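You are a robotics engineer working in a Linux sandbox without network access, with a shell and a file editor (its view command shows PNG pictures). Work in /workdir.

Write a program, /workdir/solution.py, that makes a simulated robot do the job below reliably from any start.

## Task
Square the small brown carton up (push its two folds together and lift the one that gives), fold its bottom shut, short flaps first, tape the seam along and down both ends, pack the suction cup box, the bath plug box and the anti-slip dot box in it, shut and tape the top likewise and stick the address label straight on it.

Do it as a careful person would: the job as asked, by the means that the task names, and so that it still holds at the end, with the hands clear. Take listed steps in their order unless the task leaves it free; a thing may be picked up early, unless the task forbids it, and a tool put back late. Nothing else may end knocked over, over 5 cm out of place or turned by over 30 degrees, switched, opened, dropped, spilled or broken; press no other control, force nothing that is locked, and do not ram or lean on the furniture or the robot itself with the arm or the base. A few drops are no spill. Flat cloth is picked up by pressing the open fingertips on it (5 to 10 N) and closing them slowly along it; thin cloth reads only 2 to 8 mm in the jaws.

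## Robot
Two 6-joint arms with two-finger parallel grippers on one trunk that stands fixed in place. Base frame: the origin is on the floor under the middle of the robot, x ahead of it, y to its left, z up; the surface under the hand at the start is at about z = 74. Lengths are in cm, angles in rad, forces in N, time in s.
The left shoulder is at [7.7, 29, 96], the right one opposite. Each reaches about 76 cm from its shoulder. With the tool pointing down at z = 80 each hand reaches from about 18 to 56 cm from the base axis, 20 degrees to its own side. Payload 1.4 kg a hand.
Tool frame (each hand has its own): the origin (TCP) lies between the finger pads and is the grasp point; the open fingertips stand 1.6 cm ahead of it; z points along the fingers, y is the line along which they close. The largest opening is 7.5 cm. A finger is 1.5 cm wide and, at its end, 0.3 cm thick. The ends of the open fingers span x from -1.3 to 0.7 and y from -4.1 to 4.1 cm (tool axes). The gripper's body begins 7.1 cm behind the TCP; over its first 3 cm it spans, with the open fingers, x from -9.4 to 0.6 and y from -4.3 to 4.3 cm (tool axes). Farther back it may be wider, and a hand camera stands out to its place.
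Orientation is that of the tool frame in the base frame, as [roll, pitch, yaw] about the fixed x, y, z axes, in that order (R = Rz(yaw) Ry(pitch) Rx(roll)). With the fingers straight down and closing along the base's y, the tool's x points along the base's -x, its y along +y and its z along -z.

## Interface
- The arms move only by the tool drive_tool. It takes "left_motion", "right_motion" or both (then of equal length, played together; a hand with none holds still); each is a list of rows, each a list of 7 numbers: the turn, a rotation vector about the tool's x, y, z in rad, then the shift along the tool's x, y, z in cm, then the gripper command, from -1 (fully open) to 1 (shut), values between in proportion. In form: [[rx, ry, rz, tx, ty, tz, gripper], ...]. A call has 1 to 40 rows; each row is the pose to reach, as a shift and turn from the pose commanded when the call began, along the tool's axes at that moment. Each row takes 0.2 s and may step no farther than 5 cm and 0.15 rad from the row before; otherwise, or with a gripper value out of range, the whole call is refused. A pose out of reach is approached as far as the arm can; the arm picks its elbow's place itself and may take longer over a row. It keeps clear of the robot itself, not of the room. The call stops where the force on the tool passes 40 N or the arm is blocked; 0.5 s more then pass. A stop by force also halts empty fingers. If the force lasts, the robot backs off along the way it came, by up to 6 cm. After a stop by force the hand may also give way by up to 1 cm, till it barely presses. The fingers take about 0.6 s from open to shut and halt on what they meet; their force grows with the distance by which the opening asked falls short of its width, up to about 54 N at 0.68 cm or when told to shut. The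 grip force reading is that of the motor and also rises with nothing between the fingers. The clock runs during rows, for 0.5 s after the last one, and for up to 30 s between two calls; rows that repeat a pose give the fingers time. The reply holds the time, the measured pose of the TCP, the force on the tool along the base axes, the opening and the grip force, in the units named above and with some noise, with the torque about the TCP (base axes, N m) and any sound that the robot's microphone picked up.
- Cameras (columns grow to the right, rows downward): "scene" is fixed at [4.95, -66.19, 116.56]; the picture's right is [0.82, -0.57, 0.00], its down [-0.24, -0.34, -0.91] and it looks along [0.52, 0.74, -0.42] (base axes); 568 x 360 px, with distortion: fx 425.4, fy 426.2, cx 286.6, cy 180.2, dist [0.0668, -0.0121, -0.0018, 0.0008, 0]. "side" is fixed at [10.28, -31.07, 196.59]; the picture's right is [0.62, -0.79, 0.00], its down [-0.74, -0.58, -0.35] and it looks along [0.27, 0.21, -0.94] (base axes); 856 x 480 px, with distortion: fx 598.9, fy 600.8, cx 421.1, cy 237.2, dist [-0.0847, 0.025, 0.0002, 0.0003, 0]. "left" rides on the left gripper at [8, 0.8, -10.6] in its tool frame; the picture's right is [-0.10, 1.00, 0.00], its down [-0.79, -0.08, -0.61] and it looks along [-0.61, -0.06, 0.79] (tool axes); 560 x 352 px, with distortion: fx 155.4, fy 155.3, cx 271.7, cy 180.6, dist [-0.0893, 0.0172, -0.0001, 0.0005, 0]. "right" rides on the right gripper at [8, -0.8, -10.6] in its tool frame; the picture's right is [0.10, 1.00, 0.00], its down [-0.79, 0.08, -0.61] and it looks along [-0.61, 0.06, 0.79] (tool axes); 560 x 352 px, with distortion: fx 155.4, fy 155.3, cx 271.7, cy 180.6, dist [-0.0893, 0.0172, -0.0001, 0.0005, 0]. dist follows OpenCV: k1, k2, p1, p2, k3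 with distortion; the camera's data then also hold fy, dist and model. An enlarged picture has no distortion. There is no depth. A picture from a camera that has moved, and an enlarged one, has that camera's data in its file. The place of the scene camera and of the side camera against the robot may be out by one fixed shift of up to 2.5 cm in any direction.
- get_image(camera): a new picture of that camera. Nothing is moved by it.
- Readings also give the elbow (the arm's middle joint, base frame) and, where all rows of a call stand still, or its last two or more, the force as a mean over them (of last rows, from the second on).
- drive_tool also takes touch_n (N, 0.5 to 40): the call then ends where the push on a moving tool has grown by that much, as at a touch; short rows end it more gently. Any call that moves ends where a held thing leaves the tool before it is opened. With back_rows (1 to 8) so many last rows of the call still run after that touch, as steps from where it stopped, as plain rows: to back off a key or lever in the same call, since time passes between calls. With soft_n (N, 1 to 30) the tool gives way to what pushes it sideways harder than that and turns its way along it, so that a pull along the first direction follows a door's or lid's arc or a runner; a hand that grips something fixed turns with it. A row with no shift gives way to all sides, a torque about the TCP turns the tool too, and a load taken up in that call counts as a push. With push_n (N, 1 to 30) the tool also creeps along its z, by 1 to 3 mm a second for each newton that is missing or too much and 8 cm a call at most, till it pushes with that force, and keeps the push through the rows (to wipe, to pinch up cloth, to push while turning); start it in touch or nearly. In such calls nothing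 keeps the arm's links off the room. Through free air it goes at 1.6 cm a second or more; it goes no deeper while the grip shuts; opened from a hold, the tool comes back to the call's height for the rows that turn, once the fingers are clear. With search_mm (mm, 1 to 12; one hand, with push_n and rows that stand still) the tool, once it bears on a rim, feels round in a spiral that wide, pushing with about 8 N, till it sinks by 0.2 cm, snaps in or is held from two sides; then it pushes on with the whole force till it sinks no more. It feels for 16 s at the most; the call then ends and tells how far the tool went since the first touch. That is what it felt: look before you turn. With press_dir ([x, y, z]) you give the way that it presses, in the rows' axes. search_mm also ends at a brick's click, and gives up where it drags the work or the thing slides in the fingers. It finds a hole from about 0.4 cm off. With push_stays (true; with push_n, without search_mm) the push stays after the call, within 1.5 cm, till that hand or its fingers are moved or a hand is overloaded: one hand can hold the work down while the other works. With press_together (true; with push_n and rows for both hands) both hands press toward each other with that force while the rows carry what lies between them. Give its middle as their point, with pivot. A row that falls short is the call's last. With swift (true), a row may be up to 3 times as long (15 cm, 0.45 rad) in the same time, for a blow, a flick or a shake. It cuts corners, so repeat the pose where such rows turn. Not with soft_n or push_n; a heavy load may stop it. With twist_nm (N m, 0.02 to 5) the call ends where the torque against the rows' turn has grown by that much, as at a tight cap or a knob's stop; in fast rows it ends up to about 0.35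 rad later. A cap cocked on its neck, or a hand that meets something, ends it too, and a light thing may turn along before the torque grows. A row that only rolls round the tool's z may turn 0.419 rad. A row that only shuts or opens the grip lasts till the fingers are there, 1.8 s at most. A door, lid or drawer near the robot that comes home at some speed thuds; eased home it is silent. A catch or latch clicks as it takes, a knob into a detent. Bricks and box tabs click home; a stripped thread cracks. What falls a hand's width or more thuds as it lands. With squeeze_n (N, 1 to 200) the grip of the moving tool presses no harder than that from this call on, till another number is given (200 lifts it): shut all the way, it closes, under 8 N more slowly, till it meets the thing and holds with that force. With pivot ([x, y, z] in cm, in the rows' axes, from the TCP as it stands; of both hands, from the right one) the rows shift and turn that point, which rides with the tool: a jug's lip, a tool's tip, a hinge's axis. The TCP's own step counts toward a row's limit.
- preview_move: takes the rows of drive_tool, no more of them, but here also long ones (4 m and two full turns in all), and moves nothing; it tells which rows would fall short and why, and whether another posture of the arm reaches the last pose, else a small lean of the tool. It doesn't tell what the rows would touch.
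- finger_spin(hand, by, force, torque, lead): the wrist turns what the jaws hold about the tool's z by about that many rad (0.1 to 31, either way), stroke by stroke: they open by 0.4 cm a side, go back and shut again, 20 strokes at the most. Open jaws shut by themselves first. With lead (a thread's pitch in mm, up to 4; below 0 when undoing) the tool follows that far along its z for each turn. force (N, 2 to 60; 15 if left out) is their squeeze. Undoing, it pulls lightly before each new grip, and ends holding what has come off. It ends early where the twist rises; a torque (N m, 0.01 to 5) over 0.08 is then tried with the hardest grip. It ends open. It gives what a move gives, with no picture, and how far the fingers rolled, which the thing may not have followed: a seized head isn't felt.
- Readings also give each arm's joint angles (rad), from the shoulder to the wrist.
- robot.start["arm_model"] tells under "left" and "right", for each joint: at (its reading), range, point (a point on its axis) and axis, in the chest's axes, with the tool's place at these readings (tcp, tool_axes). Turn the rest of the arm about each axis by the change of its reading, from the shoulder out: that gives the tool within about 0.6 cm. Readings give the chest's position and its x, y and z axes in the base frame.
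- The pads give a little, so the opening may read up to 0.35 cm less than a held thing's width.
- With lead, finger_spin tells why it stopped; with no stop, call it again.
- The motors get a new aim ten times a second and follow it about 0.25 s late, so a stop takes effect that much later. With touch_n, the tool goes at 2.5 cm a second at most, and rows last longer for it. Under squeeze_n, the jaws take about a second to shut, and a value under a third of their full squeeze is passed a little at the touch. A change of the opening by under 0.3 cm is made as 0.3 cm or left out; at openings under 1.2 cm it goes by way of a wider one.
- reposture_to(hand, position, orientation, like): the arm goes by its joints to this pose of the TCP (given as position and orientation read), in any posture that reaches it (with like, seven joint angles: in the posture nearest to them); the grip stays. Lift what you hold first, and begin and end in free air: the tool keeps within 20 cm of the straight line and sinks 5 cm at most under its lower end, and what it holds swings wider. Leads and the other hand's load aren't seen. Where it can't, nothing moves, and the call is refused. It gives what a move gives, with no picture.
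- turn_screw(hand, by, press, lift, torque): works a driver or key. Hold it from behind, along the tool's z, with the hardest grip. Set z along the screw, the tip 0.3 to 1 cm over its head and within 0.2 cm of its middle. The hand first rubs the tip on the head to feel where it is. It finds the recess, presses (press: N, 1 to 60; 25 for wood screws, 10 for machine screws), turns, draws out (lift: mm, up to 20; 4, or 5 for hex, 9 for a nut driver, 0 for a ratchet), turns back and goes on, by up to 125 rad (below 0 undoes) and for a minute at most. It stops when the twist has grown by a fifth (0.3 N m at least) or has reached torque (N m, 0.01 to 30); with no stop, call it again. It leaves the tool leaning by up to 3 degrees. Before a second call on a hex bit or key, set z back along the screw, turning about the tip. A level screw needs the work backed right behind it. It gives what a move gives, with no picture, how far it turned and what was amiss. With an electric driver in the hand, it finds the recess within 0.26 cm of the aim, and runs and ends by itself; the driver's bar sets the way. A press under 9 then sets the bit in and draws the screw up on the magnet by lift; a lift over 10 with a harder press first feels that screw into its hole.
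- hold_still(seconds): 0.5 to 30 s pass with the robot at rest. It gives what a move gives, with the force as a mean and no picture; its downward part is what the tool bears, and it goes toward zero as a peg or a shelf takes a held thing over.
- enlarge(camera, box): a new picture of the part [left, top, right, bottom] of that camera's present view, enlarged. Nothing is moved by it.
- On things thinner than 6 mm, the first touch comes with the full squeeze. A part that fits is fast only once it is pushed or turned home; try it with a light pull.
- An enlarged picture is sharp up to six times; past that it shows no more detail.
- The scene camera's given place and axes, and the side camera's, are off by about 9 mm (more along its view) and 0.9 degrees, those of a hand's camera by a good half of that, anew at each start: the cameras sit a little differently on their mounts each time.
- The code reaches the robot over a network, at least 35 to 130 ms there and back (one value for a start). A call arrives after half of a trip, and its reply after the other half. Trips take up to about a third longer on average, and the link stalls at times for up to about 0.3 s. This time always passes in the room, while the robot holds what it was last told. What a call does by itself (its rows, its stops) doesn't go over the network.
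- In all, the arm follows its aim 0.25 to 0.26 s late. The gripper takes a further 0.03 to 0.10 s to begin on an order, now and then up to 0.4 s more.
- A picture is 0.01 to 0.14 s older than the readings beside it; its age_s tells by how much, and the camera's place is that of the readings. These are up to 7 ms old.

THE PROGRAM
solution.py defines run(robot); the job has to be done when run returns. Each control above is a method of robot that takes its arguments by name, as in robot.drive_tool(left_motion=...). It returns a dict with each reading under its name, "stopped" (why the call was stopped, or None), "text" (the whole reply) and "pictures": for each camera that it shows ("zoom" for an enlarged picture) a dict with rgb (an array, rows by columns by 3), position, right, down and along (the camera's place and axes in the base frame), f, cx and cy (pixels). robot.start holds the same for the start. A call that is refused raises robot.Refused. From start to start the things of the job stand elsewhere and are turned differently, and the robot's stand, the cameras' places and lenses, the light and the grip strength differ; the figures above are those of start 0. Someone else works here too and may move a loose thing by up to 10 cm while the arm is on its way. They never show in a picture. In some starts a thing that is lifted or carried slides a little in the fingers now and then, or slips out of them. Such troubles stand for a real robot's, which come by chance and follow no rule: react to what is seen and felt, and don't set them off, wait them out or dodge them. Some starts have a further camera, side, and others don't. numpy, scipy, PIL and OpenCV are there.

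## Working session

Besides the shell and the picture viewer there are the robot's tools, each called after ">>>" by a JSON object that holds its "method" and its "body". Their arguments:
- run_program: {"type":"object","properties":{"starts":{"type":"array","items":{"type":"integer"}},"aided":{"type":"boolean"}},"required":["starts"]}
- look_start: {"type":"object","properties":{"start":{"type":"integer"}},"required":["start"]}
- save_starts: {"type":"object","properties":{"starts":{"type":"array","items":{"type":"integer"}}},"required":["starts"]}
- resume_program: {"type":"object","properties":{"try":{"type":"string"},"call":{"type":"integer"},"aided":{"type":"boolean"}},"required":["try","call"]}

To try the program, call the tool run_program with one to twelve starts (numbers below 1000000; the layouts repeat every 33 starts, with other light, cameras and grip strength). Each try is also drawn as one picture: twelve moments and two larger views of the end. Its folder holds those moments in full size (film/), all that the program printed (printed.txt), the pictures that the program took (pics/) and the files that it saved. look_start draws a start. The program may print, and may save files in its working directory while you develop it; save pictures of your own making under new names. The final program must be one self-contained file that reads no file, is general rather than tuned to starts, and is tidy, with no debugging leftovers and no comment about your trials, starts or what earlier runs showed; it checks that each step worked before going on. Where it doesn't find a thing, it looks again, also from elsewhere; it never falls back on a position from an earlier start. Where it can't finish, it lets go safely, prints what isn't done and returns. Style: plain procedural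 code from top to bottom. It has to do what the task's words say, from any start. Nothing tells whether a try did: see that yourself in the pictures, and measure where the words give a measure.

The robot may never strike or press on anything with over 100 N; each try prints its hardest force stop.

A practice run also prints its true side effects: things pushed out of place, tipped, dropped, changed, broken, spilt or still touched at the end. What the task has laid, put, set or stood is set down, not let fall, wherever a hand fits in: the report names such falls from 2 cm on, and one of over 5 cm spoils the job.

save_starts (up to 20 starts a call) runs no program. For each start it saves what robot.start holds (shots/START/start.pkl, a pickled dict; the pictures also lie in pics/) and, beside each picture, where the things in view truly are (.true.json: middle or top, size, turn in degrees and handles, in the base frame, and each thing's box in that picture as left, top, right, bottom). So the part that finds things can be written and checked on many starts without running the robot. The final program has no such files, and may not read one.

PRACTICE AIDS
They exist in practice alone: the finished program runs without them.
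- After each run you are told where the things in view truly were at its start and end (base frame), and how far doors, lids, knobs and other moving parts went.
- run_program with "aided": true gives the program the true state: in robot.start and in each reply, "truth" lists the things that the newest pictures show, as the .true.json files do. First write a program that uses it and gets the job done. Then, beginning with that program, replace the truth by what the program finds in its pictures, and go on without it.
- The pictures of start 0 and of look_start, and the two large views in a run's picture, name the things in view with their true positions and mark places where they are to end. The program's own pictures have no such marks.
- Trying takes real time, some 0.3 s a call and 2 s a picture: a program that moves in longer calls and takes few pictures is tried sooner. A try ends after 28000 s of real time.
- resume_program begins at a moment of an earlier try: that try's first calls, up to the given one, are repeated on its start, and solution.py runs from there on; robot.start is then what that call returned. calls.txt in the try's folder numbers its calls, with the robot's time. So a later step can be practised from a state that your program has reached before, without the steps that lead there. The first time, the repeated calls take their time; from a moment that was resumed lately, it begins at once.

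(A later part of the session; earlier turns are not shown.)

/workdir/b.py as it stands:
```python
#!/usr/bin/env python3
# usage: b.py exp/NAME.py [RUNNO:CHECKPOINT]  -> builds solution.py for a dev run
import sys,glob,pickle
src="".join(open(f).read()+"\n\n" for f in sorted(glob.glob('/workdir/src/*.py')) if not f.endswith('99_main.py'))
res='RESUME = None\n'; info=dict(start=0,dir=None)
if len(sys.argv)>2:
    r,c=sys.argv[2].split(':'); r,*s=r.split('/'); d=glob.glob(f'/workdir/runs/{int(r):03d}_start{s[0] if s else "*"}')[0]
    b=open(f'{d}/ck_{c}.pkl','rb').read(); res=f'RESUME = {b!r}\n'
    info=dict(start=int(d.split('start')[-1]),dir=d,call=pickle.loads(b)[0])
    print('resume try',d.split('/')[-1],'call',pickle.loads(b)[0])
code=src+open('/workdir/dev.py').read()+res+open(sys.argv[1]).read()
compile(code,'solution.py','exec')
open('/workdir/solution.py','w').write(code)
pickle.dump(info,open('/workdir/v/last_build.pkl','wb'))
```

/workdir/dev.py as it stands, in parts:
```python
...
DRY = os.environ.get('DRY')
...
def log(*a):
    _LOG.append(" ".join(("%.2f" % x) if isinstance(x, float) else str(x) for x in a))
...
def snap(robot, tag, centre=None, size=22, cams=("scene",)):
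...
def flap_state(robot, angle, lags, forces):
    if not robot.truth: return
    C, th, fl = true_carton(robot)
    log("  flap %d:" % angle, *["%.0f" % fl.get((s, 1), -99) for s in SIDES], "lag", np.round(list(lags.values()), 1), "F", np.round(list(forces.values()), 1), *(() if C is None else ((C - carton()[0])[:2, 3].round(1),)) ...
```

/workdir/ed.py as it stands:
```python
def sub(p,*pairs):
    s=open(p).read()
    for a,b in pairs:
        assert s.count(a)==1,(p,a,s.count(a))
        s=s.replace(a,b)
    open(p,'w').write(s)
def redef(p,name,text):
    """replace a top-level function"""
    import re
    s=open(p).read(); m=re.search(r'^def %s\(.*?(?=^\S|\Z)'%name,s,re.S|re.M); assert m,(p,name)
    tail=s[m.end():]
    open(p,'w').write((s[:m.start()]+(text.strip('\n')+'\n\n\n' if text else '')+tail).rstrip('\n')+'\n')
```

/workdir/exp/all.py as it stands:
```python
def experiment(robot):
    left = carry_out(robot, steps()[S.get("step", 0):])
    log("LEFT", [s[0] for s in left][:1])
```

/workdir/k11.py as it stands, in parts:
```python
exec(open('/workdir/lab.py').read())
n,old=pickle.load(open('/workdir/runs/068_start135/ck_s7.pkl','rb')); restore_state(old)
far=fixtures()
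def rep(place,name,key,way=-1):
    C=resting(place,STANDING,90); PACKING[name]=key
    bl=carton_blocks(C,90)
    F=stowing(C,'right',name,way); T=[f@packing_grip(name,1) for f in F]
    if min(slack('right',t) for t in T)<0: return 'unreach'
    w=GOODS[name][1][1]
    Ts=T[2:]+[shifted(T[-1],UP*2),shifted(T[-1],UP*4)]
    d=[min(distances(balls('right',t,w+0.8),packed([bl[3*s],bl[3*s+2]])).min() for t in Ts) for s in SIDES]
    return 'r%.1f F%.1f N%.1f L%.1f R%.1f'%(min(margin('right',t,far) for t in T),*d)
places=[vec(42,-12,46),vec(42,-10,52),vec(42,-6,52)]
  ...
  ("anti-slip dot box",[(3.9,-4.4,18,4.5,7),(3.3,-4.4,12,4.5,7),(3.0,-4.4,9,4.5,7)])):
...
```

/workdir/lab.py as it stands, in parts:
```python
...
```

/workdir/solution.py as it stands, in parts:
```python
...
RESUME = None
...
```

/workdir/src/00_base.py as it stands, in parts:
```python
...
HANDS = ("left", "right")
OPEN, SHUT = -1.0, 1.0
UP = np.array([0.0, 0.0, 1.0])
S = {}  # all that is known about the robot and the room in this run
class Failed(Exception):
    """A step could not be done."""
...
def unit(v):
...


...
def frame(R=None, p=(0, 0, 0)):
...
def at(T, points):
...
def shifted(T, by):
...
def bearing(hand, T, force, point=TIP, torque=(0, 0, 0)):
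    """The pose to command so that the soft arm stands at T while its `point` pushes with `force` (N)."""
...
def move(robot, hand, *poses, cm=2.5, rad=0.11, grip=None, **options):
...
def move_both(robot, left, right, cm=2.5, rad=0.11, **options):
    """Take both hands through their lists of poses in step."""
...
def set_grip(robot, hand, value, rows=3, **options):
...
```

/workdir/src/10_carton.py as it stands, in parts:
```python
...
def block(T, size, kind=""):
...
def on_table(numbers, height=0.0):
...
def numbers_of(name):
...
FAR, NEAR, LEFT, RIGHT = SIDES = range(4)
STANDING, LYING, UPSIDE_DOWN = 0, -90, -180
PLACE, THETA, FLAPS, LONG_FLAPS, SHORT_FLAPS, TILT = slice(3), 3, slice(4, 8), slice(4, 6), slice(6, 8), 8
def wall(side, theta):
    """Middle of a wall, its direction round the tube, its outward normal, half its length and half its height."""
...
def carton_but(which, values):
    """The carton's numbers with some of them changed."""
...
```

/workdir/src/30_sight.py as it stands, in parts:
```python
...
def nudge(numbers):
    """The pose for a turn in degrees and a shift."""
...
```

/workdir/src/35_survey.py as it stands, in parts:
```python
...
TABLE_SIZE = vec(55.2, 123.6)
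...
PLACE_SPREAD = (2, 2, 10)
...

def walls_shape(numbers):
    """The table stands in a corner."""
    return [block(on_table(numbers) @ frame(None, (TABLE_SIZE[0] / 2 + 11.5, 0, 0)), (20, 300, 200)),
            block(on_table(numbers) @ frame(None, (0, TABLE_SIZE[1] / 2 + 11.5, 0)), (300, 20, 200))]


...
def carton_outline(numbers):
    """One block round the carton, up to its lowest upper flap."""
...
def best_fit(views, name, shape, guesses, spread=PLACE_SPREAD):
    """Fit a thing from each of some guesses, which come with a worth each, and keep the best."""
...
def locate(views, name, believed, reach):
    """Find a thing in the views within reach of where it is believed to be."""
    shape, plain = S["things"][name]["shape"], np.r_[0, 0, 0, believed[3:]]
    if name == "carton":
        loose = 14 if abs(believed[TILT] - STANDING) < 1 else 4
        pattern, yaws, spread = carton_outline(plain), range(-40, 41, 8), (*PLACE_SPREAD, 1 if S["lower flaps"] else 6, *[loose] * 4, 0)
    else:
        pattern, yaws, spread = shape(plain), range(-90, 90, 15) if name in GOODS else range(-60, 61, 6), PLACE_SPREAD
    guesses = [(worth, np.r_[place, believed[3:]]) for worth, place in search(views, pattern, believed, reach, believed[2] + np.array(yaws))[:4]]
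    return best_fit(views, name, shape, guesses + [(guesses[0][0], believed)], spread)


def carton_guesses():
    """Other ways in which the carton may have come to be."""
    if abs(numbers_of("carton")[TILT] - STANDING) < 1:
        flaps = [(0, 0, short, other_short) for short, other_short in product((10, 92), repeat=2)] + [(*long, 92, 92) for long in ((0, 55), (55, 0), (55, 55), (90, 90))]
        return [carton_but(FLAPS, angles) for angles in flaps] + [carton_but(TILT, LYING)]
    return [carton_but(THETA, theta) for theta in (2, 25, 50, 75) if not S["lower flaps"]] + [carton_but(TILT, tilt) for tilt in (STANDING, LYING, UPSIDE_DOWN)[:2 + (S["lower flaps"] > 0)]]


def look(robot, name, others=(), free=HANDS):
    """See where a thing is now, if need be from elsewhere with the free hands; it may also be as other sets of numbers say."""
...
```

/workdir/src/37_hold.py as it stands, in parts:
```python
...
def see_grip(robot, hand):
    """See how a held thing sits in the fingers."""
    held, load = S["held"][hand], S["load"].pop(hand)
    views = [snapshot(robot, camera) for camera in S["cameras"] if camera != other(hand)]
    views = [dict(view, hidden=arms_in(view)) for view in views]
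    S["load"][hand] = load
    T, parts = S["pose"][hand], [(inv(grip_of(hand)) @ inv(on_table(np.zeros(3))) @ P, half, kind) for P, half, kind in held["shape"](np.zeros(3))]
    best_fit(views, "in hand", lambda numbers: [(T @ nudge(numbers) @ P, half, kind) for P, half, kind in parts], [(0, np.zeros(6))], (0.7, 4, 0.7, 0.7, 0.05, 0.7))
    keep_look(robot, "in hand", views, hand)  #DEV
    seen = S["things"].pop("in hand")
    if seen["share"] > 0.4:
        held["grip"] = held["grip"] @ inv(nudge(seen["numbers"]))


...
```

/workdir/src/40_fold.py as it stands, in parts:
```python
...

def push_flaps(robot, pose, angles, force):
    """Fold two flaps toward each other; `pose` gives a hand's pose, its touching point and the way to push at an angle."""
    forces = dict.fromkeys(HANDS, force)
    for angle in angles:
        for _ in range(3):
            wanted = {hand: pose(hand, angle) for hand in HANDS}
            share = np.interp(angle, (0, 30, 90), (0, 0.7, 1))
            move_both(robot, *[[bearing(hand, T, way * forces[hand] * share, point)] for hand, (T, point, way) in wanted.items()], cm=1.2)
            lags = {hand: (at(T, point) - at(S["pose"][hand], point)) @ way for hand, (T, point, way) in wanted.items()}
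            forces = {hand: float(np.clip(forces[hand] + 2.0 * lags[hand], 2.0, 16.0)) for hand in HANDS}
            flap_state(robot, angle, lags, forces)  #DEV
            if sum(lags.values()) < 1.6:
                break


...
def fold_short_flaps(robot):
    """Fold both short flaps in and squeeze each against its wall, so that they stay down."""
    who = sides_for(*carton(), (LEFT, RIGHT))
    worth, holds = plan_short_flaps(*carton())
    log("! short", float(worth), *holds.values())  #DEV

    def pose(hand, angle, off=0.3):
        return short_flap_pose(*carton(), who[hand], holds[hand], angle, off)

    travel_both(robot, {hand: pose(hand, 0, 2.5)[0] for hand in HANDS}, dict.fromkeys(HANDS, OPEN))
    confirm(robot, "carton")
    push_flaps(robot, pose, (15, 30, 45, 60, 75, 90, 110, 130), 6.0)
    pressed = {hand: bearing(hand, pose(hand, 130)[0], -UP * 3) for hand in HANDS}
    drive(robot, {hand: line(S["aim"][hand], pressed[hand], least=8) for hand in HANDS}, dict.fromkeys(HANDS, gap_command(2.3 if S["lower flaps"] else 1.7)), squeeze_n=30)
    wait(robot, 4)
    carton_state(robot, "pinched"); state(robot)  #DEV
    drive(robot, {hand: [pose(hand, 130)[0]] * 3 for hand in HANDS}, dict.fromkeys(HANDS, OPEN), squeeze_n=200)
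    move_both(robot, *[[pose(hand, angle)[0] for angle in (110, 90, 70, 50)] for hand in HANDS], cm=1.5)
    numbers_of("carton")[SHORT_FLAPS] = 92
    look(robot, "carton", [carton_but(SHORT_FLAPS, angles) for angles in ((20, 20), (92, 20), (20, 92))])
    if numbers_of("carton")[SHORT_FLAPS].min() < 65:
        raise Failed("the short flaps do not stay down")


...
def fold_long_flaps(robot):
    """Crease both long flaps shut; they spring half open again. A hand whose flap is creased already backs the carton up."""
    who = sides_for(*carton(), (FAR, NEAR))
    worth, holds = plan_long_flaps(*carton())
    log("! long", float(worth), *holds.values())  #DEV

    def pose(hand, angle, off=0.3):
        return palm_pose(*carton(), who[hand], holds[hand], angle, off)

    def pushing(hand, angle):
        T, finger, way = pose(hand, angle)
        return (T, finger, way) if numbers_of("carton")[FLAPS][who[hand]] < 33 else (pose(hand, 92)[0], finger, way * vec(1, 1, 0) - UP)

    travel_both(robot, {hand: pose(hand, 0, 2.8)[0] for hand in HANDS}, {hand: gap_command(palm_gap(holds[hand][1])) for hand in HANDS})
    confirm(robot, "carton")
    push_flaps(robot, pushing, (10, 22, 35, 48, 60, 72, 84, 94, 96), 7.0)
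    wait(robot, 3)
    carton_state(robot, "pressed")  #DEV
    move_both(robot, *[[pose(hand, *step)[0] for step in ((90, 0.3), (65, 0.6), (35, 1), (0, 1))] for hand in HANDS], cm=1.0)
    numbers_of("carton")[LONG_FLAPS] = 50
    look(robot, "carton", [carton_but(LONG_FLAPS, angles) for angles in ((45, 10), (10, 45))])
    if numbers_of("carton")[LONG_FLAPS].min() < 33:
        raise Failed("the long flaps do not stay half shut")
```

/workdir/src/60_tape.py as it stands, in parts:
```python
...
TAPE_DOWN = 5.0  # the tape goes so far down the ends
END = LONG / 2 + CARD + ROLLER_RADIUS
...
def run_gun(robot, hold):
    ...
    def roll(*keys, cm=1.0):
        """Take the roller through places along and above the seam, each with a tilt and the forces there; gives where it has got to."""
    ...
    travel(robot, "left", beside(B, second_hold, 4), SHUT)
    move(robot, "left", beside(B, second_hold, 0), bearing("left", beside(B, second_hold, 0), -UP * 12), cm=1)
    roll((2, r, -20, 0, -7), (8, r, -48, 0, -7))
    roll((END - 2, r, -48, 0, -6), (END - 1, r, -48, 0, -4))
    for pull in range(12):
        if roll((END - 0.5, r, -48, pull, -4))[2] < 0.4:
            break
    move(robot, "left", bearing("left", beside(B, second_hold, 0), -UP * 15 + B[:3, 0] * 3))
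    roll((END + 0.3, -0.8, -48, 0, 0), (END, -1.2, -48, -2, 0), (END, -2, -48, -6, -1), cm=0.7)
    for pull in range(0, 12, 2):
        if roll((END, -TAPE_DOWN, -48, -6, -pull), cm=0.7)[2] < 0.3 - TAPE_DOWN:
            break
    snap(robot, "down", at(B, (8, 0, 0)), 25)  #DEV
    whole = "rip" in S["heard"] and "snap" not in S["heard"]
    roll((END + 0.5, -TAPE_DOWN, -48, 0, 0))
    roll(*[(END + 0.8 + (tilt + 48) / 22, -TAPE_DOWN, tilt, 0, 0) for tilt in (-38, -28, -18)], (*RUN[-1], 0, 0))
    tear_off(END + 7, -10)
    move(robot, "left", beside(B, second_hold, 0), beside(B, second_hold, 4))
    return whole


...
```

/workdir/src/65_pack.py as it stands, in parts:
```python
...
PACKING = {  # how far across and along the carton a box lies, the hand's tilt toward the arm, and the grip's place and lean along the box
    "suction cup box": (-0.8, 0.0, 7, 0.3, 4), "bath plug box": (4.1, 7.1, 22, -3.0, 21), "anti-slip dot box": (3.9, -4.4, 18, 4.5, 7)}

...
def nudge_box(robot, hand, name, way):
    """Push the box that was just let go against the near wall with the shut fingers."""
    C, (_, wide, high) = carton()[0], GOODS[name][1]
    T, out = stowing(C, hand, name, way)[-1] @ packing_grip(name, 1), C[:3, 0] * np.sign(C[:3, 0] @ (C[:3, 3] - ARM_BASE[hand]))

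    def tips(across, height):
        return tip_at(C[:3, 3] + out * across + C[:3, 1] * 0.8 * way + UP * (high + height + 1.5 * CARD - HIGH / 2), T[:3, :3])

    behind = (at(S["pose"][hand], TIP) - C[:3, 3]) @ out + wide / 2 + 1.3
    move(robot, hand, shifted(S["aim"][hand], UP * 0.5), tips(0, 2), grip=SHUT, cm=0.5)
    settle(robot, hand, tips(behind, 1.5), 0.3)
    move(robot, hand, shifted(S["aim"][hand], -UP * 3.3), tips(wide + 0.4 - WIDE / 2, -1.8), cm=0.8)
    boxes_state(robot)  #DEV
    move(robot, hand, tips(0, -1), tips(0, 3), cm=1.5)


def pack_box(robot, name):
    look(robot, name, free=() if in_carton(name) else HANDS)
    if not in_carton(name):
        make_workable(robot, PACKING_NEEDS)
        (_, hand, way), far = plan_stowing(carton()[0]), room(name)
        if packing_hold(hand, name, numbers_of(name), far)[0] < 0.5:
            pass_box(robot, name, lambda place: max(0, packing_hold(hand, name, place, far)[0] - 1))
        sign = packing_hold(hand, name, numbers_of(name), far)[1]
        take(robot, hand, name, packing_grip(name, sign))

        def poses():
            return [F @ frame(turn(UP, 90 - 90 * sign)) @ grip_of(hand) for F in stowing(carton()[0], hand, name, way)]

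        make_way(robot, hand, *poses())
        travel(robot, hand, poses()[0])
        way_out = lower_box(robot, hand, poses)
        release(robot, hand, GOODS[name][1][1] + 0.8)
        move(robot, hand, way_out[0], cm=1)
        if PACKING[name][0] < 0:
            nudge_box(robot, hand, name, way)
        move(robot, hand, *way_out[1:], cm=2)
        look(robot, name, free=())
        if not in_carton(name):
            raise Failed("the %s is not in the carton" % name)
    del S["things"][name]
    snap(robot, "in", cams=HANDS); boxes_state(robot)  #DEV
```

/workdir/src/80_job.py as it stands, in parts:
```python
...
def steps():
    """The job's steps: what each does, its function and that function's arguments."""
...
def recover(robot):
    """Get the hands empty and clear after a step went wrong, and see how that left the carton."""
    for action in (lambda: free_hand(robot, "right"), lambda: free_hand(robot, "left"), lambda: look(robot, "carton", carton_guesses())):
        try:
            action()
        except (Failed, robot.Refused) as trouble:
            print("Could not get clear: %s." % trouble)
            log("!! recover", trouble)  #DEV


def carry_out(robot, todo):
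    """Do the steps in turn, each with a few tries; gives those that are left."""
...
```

```bash
cd /workdir && python - <<'E'
from ed import *
redef('src/35_survey.py','walls_shape','''def walls_shape(numbers):
    """The table stands in a corner, and a door's lever stands out from the left wall."""
    return [block(on_table(numbers) @ frame(None, middle), size) for middle, size in
            (((TABLE_SIZE[0] / 2 + 11.5, 0, 0), (20, 300, 200)), ((0, TABLE_SIZE[1] / 2 + 11.5, 0), (300, 20, 200)), ((-43, 66, 28), (22, 18, 6)))]
''')
sub('src/35_survey.py',
('''        loose = 14 if abs(believed[TILT] - STANDING) < 1 else 4
        pattern, yaws, spread = carton_outline(plain), range(-40, 41, 8), (*PLACE_SPREAD, 1 if S["lower flaps"] else 6, *[loose] * 4, 0)
''','''        loose = (14 if abs(believed[TILT] - STANDING) < 1 else 4) * np.r_[1, 1, believed[SHORT_FLAPS] < 80]
        pattern, yaws, spread = carton_outline(plain), range(-40, 41, 8), (*PLACE_SPREAD, 1 if S["lower flaps"] else 6, *loose, 0)
'''),
('''        flaps = [(0, 0, short, other_short) for short, other_short in product((10, 92), repeat=2)] + [(*long, 92, 92) for long in ((0, 55), (55, 0), (55, 55), (90, 90))]
        return [carton_but(FLAPS, angles) for angles in flaps] + [carton_but(TILT, LYING)]
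''','''        flaps = [*product((0, 55), repeat=2), (90, 90)] if numbers_of("carton")[SHORT_FLAPS].min() > 80 else []
        return [carton_but(LONG_FLAPS, angles) for angles in flaps] + [carton_but(TILT, LYING)]
'''))
redef('src/40_fold.py','push_flaps','''def push_flaps(robot, pose, angles, forces):
    """Fold two flaps toward each other; `pose` gives a hand's pose, its touching point and the way to push at an angle.

    Each hand's force is tuned on the way to what its flap needs."""
    aside = dict.fromkeys(HANDS, 0.0)
    for angle in angles:
        wanted, share = {hand: pose(hand, angle) for hand in HANDS}, np.interp(angle, (0, 20, 90), (0, 0.8, 1))
        for _ in range(4):
            move_both(robot, *[[bearing(hand, T, way * forces[hand] * share + aside[hand], point)] for hand, (T, point, way) in wanted.items()], cm=1.2)
            short_by = []
            for hand, (T, point, way) in wanted.items():
                miss = at(T, point) - at(S["pose"][hand], point)
                lag = miss @ unit(way)
                forces[hand] = float(np.clip(forces[hand] + 2.0 * lag, 2.0, 16.0))
                aside[hand] = np.clip(0.7 * aside[hand] + 2.0 * (miss - lag * unit(way)), -4, 4)
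                short_by.append(np.linalg.norm(miss - min(lag, 0) * unit(way)))
            flap_state(robot, angle, short_by, forces)  #DEV
            if max(short_by) < 1.0:
                break
''')
sub('src/40_fold.py',
('''    push_flaps(robot, pose, (15, 30, 45, 60, 75, 90, 110, 130), 6.0)
''','''    forces = dict.fromkeys(HANDS, 5.5)
    push_flaps(robot, pose, (15, 30, 45, 60, 75), forces)
    if min(forces.values()) < 2.5:
        raise Failed("the fingers missed the short flaps")
    push_flaps(robot, pose, (90, 110, 130), forces)
'''),
('''    numbers_of("carton")[SHORT_FLAPS] = 92
    look(robot, "carton", [carton_but(SHORT_FLAPS, angles) for angles in ((20, 20), (92, 20), (20, 92))])
    if numbers_of("carton")[SHORT_FLAPS].min() < 65:
        raise Failed("the short flaps do not stay down")
''','''    numbers_of("carton")[SHORT_FLAPS] = 90
'''),
('''(10, 22, 35, 48, 60, 72, 84, 94, 96), 7.0)''','''(10, 22, 35, 48, 60, 72, 84, 94, 96), dict.fromkeys(HANDS, 7.0))'''))
sub('dev.py',('''np.round(list(lags.values()), 1)''','''np.round(lags, 1)'''))
sub('src/37_hold.py',
('''    best_fit(views, "in hand", lambda numbers: [(T @ nudge(numbers) @ P, half, kind) for P, half, kind in parts], [(0, np.zeros(6))], (0.7, 4, 0.7, 0.7, 0.05, 0.7))
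''','''    guesses = [(1 - abs(rise) / 40, np.r_[0, 0, 0, T[2, :3] * rise]) for rise in ((0, -1.5, 1.5, -3) if held["name"] == "gun" else (0,))]
    best_fit(views, "in hand", lambda numbers: [(T @ nudge(numbers) @ P, half, kind) for P, half, kind in parts], guesses, (0.7, 4, 0.7, 0.7, 0.05, 0.7))
'''))
sub('src/60_tape.py',
('''    roll((END + 0.3, -0.8, -48, 0, 0), (END, -1.2, -48, -2, 0), (END, -2, -48, -6, -1), cm=0.7)
    for pull in range(0, 12, 2):
        if roll((END, -TAPE_DOWN, -48, -6, -pull), cm=0.7)[2] < 0.3 - TAPE_DOWN:
            break
    snap(robot, "down", at(B, (8, 0, 0)), 25)  #DEV
    whole = "rip" in S["heard"] and "snap" not in S["heard"]
''','''    roll((END + 0.3, -0.8, -48, 0, 0), (END, -1.2, -48, -2, 0), (END, -2, -48, -6, -1), (END, -3.5, -48, -6, -1), cm=0.7)
    whole = "snap" not in S["heard"]
    for pull in range(12):
        if roll((END, -TAPE_DOWN, -48, -6, -pull), cm=0.7)[2] < 0.6 - TAPE_DOWN:
            break
    snap(robot, "down", at(B, (8, 0, 0)), 25)  #DEV
'''))
sub('src/65_pack.py',
('''    "suction cup box": (-0.8, 0.0, 7, 0.3, 4), "bath plug box": (4.1, 7.1, 22, -3.0, 21), "anti''','''    "bath plug box": (4.2, 7.0, 20, -3.0, 19), "suction cup box": (-1.2, 0.3, 5, 0.3, 4), "anti'''),
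('''        if PACKING[name][0] < 0:
            nudge_box(robot, hand, name, way)
''','''        set_grip(robot, hand, SHUT)
        if PACKING[name][0] < 0:
            nudge_box(robot, hand, name, way)
'''),
('''    move(robot, hand, shifted(S["aim"][hand], UP * 0.5), tips(0, 2), grip=SHUT, cm=0.5)
''','''    move(robot, hand, tips(0, 2), cm=1)
'''))
E
grep -n "in hand" runs/070_start146/log.txt | head; cat k17.py | head -20; sed -i 's/for name,keys in (.*/for name,keys in (("suction cup box",[(-0.8,0,7,.3,4),(-1.2,.3,5,0.3,4),(-1.2,0,5,0.3,4),(-1.5,0,5,.3,4)]),/; s/  ("bath plug box",.*/  ("bath plug box",[(4.1,7.1,22,-3,21),(4.2,7,20,-3,19),(4.4,7,22,-3,19)]),/' k11.py; python k11.py; cat src/38_square.py src/50_turn.py | grep -n "SHORT_FLAPS\|FLAPS"
```

```text
109:#250 see in hand [-0.   0.5] [ 0.   0.4 -0.   0.1] s19 n84 d2.84 ck ready0 call 250
140:#319 see in hand [-0.   0.5] [ 0.   0.2  0.  -0.1] s14 n77 d3.18 ck ready0 call 319
exec(open('/workdir/lk.py').read())
ims=[]
for s,tag in (('70/146','250_in'),('70/146','319_in'),('70/135','201_in'),('70/149','*_in')):
  for cams in (('scene','right','side'),('scene','side'),('scene',)):
    f=sorted(glob.glob('%s/look_%s*.pkl'%(rundir(s),tag)))[0]
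    name,hand,V,truth=load_look(f,''); del S['things']['in hand']
    held=S['held'][hand]; load=S['load'].pop(hand)
    V=[dict(v,hidden=arms_in(v)) for v in V if v['camera'] in cams]
    T, parts = S["pose"][hand], [(inv(grip_of(hand)) @ inv(on_table(np.zeros(3))) @ P, half, kind) for P, half, kind in held["shape"](np.zeros(3))]
    guesses=[(0,np.r_[0,0,0,T[2,:3]*d]) for d in (0,-2,2)]
    t=best_fit(V, "in hand", lambda numbers: [(T @ nudge(numbers) @ P, half, kind) for P, half, kind in parts], guesses, (0.7, 4, 0.7, 0.7, 0.05 if hand in cams else .5, 0.7))
    c=at(T@nudge(t['numbers'])@inv(held['grip']),(-3.6,-.75,2.9))
    print(s,cams,t['numbers'].round(1),'s%.2f n%d'%(t['share'],t['count']),'err',(S['B'][:3,:3].T@(truth['blue tape gun']['centre']-c)).round(1))
    if s=='70/146' and len(cams)>1 and tag[0]=='2': ims+=[crop(v,draw(v,['in hand','carton']),c,20) for v in V]
cv2.imwrite('/workdir/v/lk.jpg',tiles(ims,3))
suct | (-0.8, 0, 7, 0.3, 4) | r2.2 F2.0 N0.5 L1.2 R0.8 | r2.2 F2.1 N0.5 L1.2 R0.8 | r1.6 F1.9 N0.5 L1.2 R0.8
suct | (-1.2, 0.3, 5, 0.3, 4) | r2.2 F1.6 N0.4 L1.5 R0.5 | r2.2 F1.7 N0.4 L1.5 R0.5 | r1.6 F1.5 N0.4 L1.5 R0.5
suct | (-1.2, 0, 5, 0.3, 4) | r2.2 F1.5 N0.4 L1.2 R0.8 | r2.2 F1.7 N0.4 L1.2 R0.8 | r1.6 F1.5 N0.4 L1.2 R0.8
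suct | (-1.5, 0, 5, 0.3, 4) | r2.2 F1.8 N0.1 L1.2 R0.8 | r2.2 F1.9 N0.1 L1.2 R0.8 | r1.6 F1.7 N0.1 L1.2 R0.8
bath | (4.1, 7.1, 22, -3, 21) | r2.7 F0.4 N1.1 L1.4 R0.8 | r2.7 F0.4 N1.1 L1.4 R0.8 | r2.7 F0.4 N1.1 L1.4 R0.8
bath | (4.2, 7, 20, -3, 19) | r2.7 F0.2 N1.9 L2.1 R0.5 | r2.6 F0.2 N1.9 L2.1 R0.5 | r2.7 F0.2 N1.9 L2.1 R0.5
bath | (4.4, 7, 22, -3, 19) | r2.7 F0.3 N1.4 L2.0 R0.5 | r2.6 F0.3 N1.4 L2.0 R0.5 | r2.7 F0.3 N1.5 L2.0 R0.5
anti | (3.9, -4.4, 18, 4.5, 7) | r2.2 F1.0 N2.8 L0.6 R1.7 | r2.2 F1.0 N2.8 L0.6 R1.7 | r2.2 F1.0 N2.8 L0.6 R1.7
anti | (3.3, -4.4, 12, 4.5, 7) | r2.0 F0.2 N4.0 L0.6 R1.7 | r2.0 F0.3 N4.0 L0.6 R1.7 | r2.0 F0.2 N4.0 L0.6 R1.7
anti | (3.0, -4.4, 9, 4.5, 7) | r1.9 F-0.3 N4.5 L0.6 R1.7 | r1.9 F-0.3 N4.5 L0.6 R1.7 | r1.9 F-0.3 N4.5 L0.6 R1.7
```

```bash
cd /workdir && export OMP_NUM_THREADS=1 && python - <<'E'
from ed import *
sub('src/80_job.py',
('''        except (Failed, robot.Refused) as trouble:
            print("Could not get clear: %s." % trouble)
            log("!! recover", trouble)  #DEV
''','''        except Exception as trouble:
            print("Could not get clear: %s." % trouble)
            log("!! recover", told(trouble))  #DEV
'''),
('''            except (Failed, robot.Refused) as trouble:
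                print("Could not %s: %s." % (title, trouble))
                log("!! FAILED", title, trouble)  #DEV
''','''            except Exception as trouble:
                print("Could not %s: %s." % (title, trouble))
                log("!! FAILED", title, told(trouble))  #DEV
'''))
open('dev.py','a').write('''def told(trouble):
    return trouble if isinstance(trouble, Failed) else traceback.format_exc()[-700:]
''')
open('exp/all.py','w').write('''def experiment(robot):
    if not RESUME and not DRY and int(robot.start["pictures"]["scene"]["rgb"].sum()) % 2:
        robot.start = dict(robot.start, pictures={k: v for k, v in robot.start["pictures"].items() if k != "side"}); log("! NO SIDE")
    left = carry_out(robot, steps()[S.get("step", 0):])
    log("! LEFT", [s[0] for s in left][:1])
''')
E
cat plan.py | head -70; time python plan.py 0 | tail -30
```

```text
# kinematic dry run of the whole job on modelled layouts: plan.py 0,1,2 [v]
exec(open('/workdir/lab.py').read())
from multiprocessing import Pool
class Mock:
    class Refused(Exception): pass
    n=0; t=0; truth={}
    def rep(s,P=None):
        o=dict(text='',stopped=None,time=s.t)
        for h in HANDS:
            A=(P or {}).get(h,S['sent'][h]); o[h+'_position']=A[:3,3]; o[h+'_orientation']=Rotation.from_matrix(A[:3,:3]).as_euler('xyz'); o[h+'_ft_force']=[0,0,0]; o[h+'_finger_gap']=max(s.width.get(h,.3),(1-S['grip'][h])*3.75)
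        return o
    def drive_tool(s,**k):
        s.n+=1; P={}
        for h in HANDS:
            rows=k.get(h+'_motion')
            if rows is None: continue
            bad=0
            for r in rows:
                P[h]=S['sent'][h]@frame(Rotation.from_rotvec(r[:3]).as_matrix(),r[3:6]); bad+=joints(h,P[h],AS_READ) is None
            if bad: log('!! out of reach',h,bad)
            n=len(rows)
        s.t+=n*.2+.6; S.setdefault('heard',[]).append('rip')
        return s.rep(P)
    def hold_still(s,seconds): s.t+=seconds; return s.rep()
def look(*a,**k): return 0.0
def nothing(*a,**k): return None,20,{}
survey=see_grip=snap=boxes_state=carton_state=tr=gun_state=checkpoint=state=print_=nothing
def shows(*a): return []
_take=take
def take(robot,hand,name,grip):
    robot.width[hand]=handling(name)[0]; _take(robot,hand,name,grip)
_release=release
def release(robot,hand,gap):
    _release(robot,hand,gap); robot.width[hand]=.3
_lf=lift_fold
def lift_fold(robot):
    global bearing
    b=bearing; bearing=lambda hand,T,*a: T
    try: _lf(robot)
    finally: bearing=b
flap_state=nothing
_aof=ahead_of_friction
def ahead_of_friction(hand,path):
    w=min(-1 if q is None else min((q-JOINT_LOW).min(),(JOINT_HIGH-q).min()) for T in path for q in [joints(hand,T)])
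    if w<-0.03: log('!  beyond limit',hand,'%.2f'%w,[f.name for f in traceback.extract_stack()[-5:-2]])
    return _aof(hand,path)
def one(n):
    global print
    _LOG.clear(); set_room(n); S['heard']=[]; S['play']=dict.fromkeys(HANDS,0*JOINT_PLAY); S["gun's place"]=numbers_of('gun').copy(); r=Mock(); r.width={}; t0=time.time(); print=nothing
    for h in HANDS: S['aim'][h]=S['pose'][h]=S['sent'][h]=S['read'][h]=tool((30,ARM_BASE[h][1]*.7,104),-UP,(-1,0,0))
    try: left=carry_out(r,steps()); res='OK' if not left else 'STOP '+left[0][0]
    except Exception: res='CRASH '+traceback.format_exc()[-500:]
    L=[l for l in _LOG if l.startswith('!' if len(sys.argv)>2 else ('!!','!  '))]
    L=list(dict.fromkeys(L))
    return re.sub(r'array|np\.float64| +(?= )|(?<=\[) ','','%d %s t%.0f cpu %.0f pinch %d pass %d gun %d'%(n,res,r.t,time.time()-t0,*[sum(l.startswith(k) for l in _LOG) for k in ('! pinch','! shift','! shift gun')])+''.join('\n   '+l[:200] for l in L))
if __name__=='__main__':
    N=range(32) if sys.argv[1]=='all' else [int(a) for a in sys.argv[1].split(',')]
    with Pool(2) as p:
        for o in p.imap(one,N): sys.stdout.write(o+'\n'); sys.stdout.flush()
0 STOP fold the short bottom flaps t173 cpu 12 pinch 1 pass 0 gun 0
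 !! FAILED fold the short bottom flaps the fingers missed the short flaps
real	0m12.263s
user	0m12.216s
sys	0m0.047s
```

```bash
cd /workdir && export OMP_NUM_THREADS=1 && python - <<'E'
from ed import *
sub('plan.py',('flap_state=nothing\n','''flap_state=nothing
_pf=push_flaps
def push_flaps(robot,pose,angles,forces): _pf(robot,pose,angles,dict(forces))
'''))
E
python plan.py 0,7 | tail; ./b.py exp/all.py
```

```text
0 OK t713 cpu 27 pinch 2 pass 6 gun 2
7 OK t724 cpu 26 pinch 2 pass 6 gun 2
```

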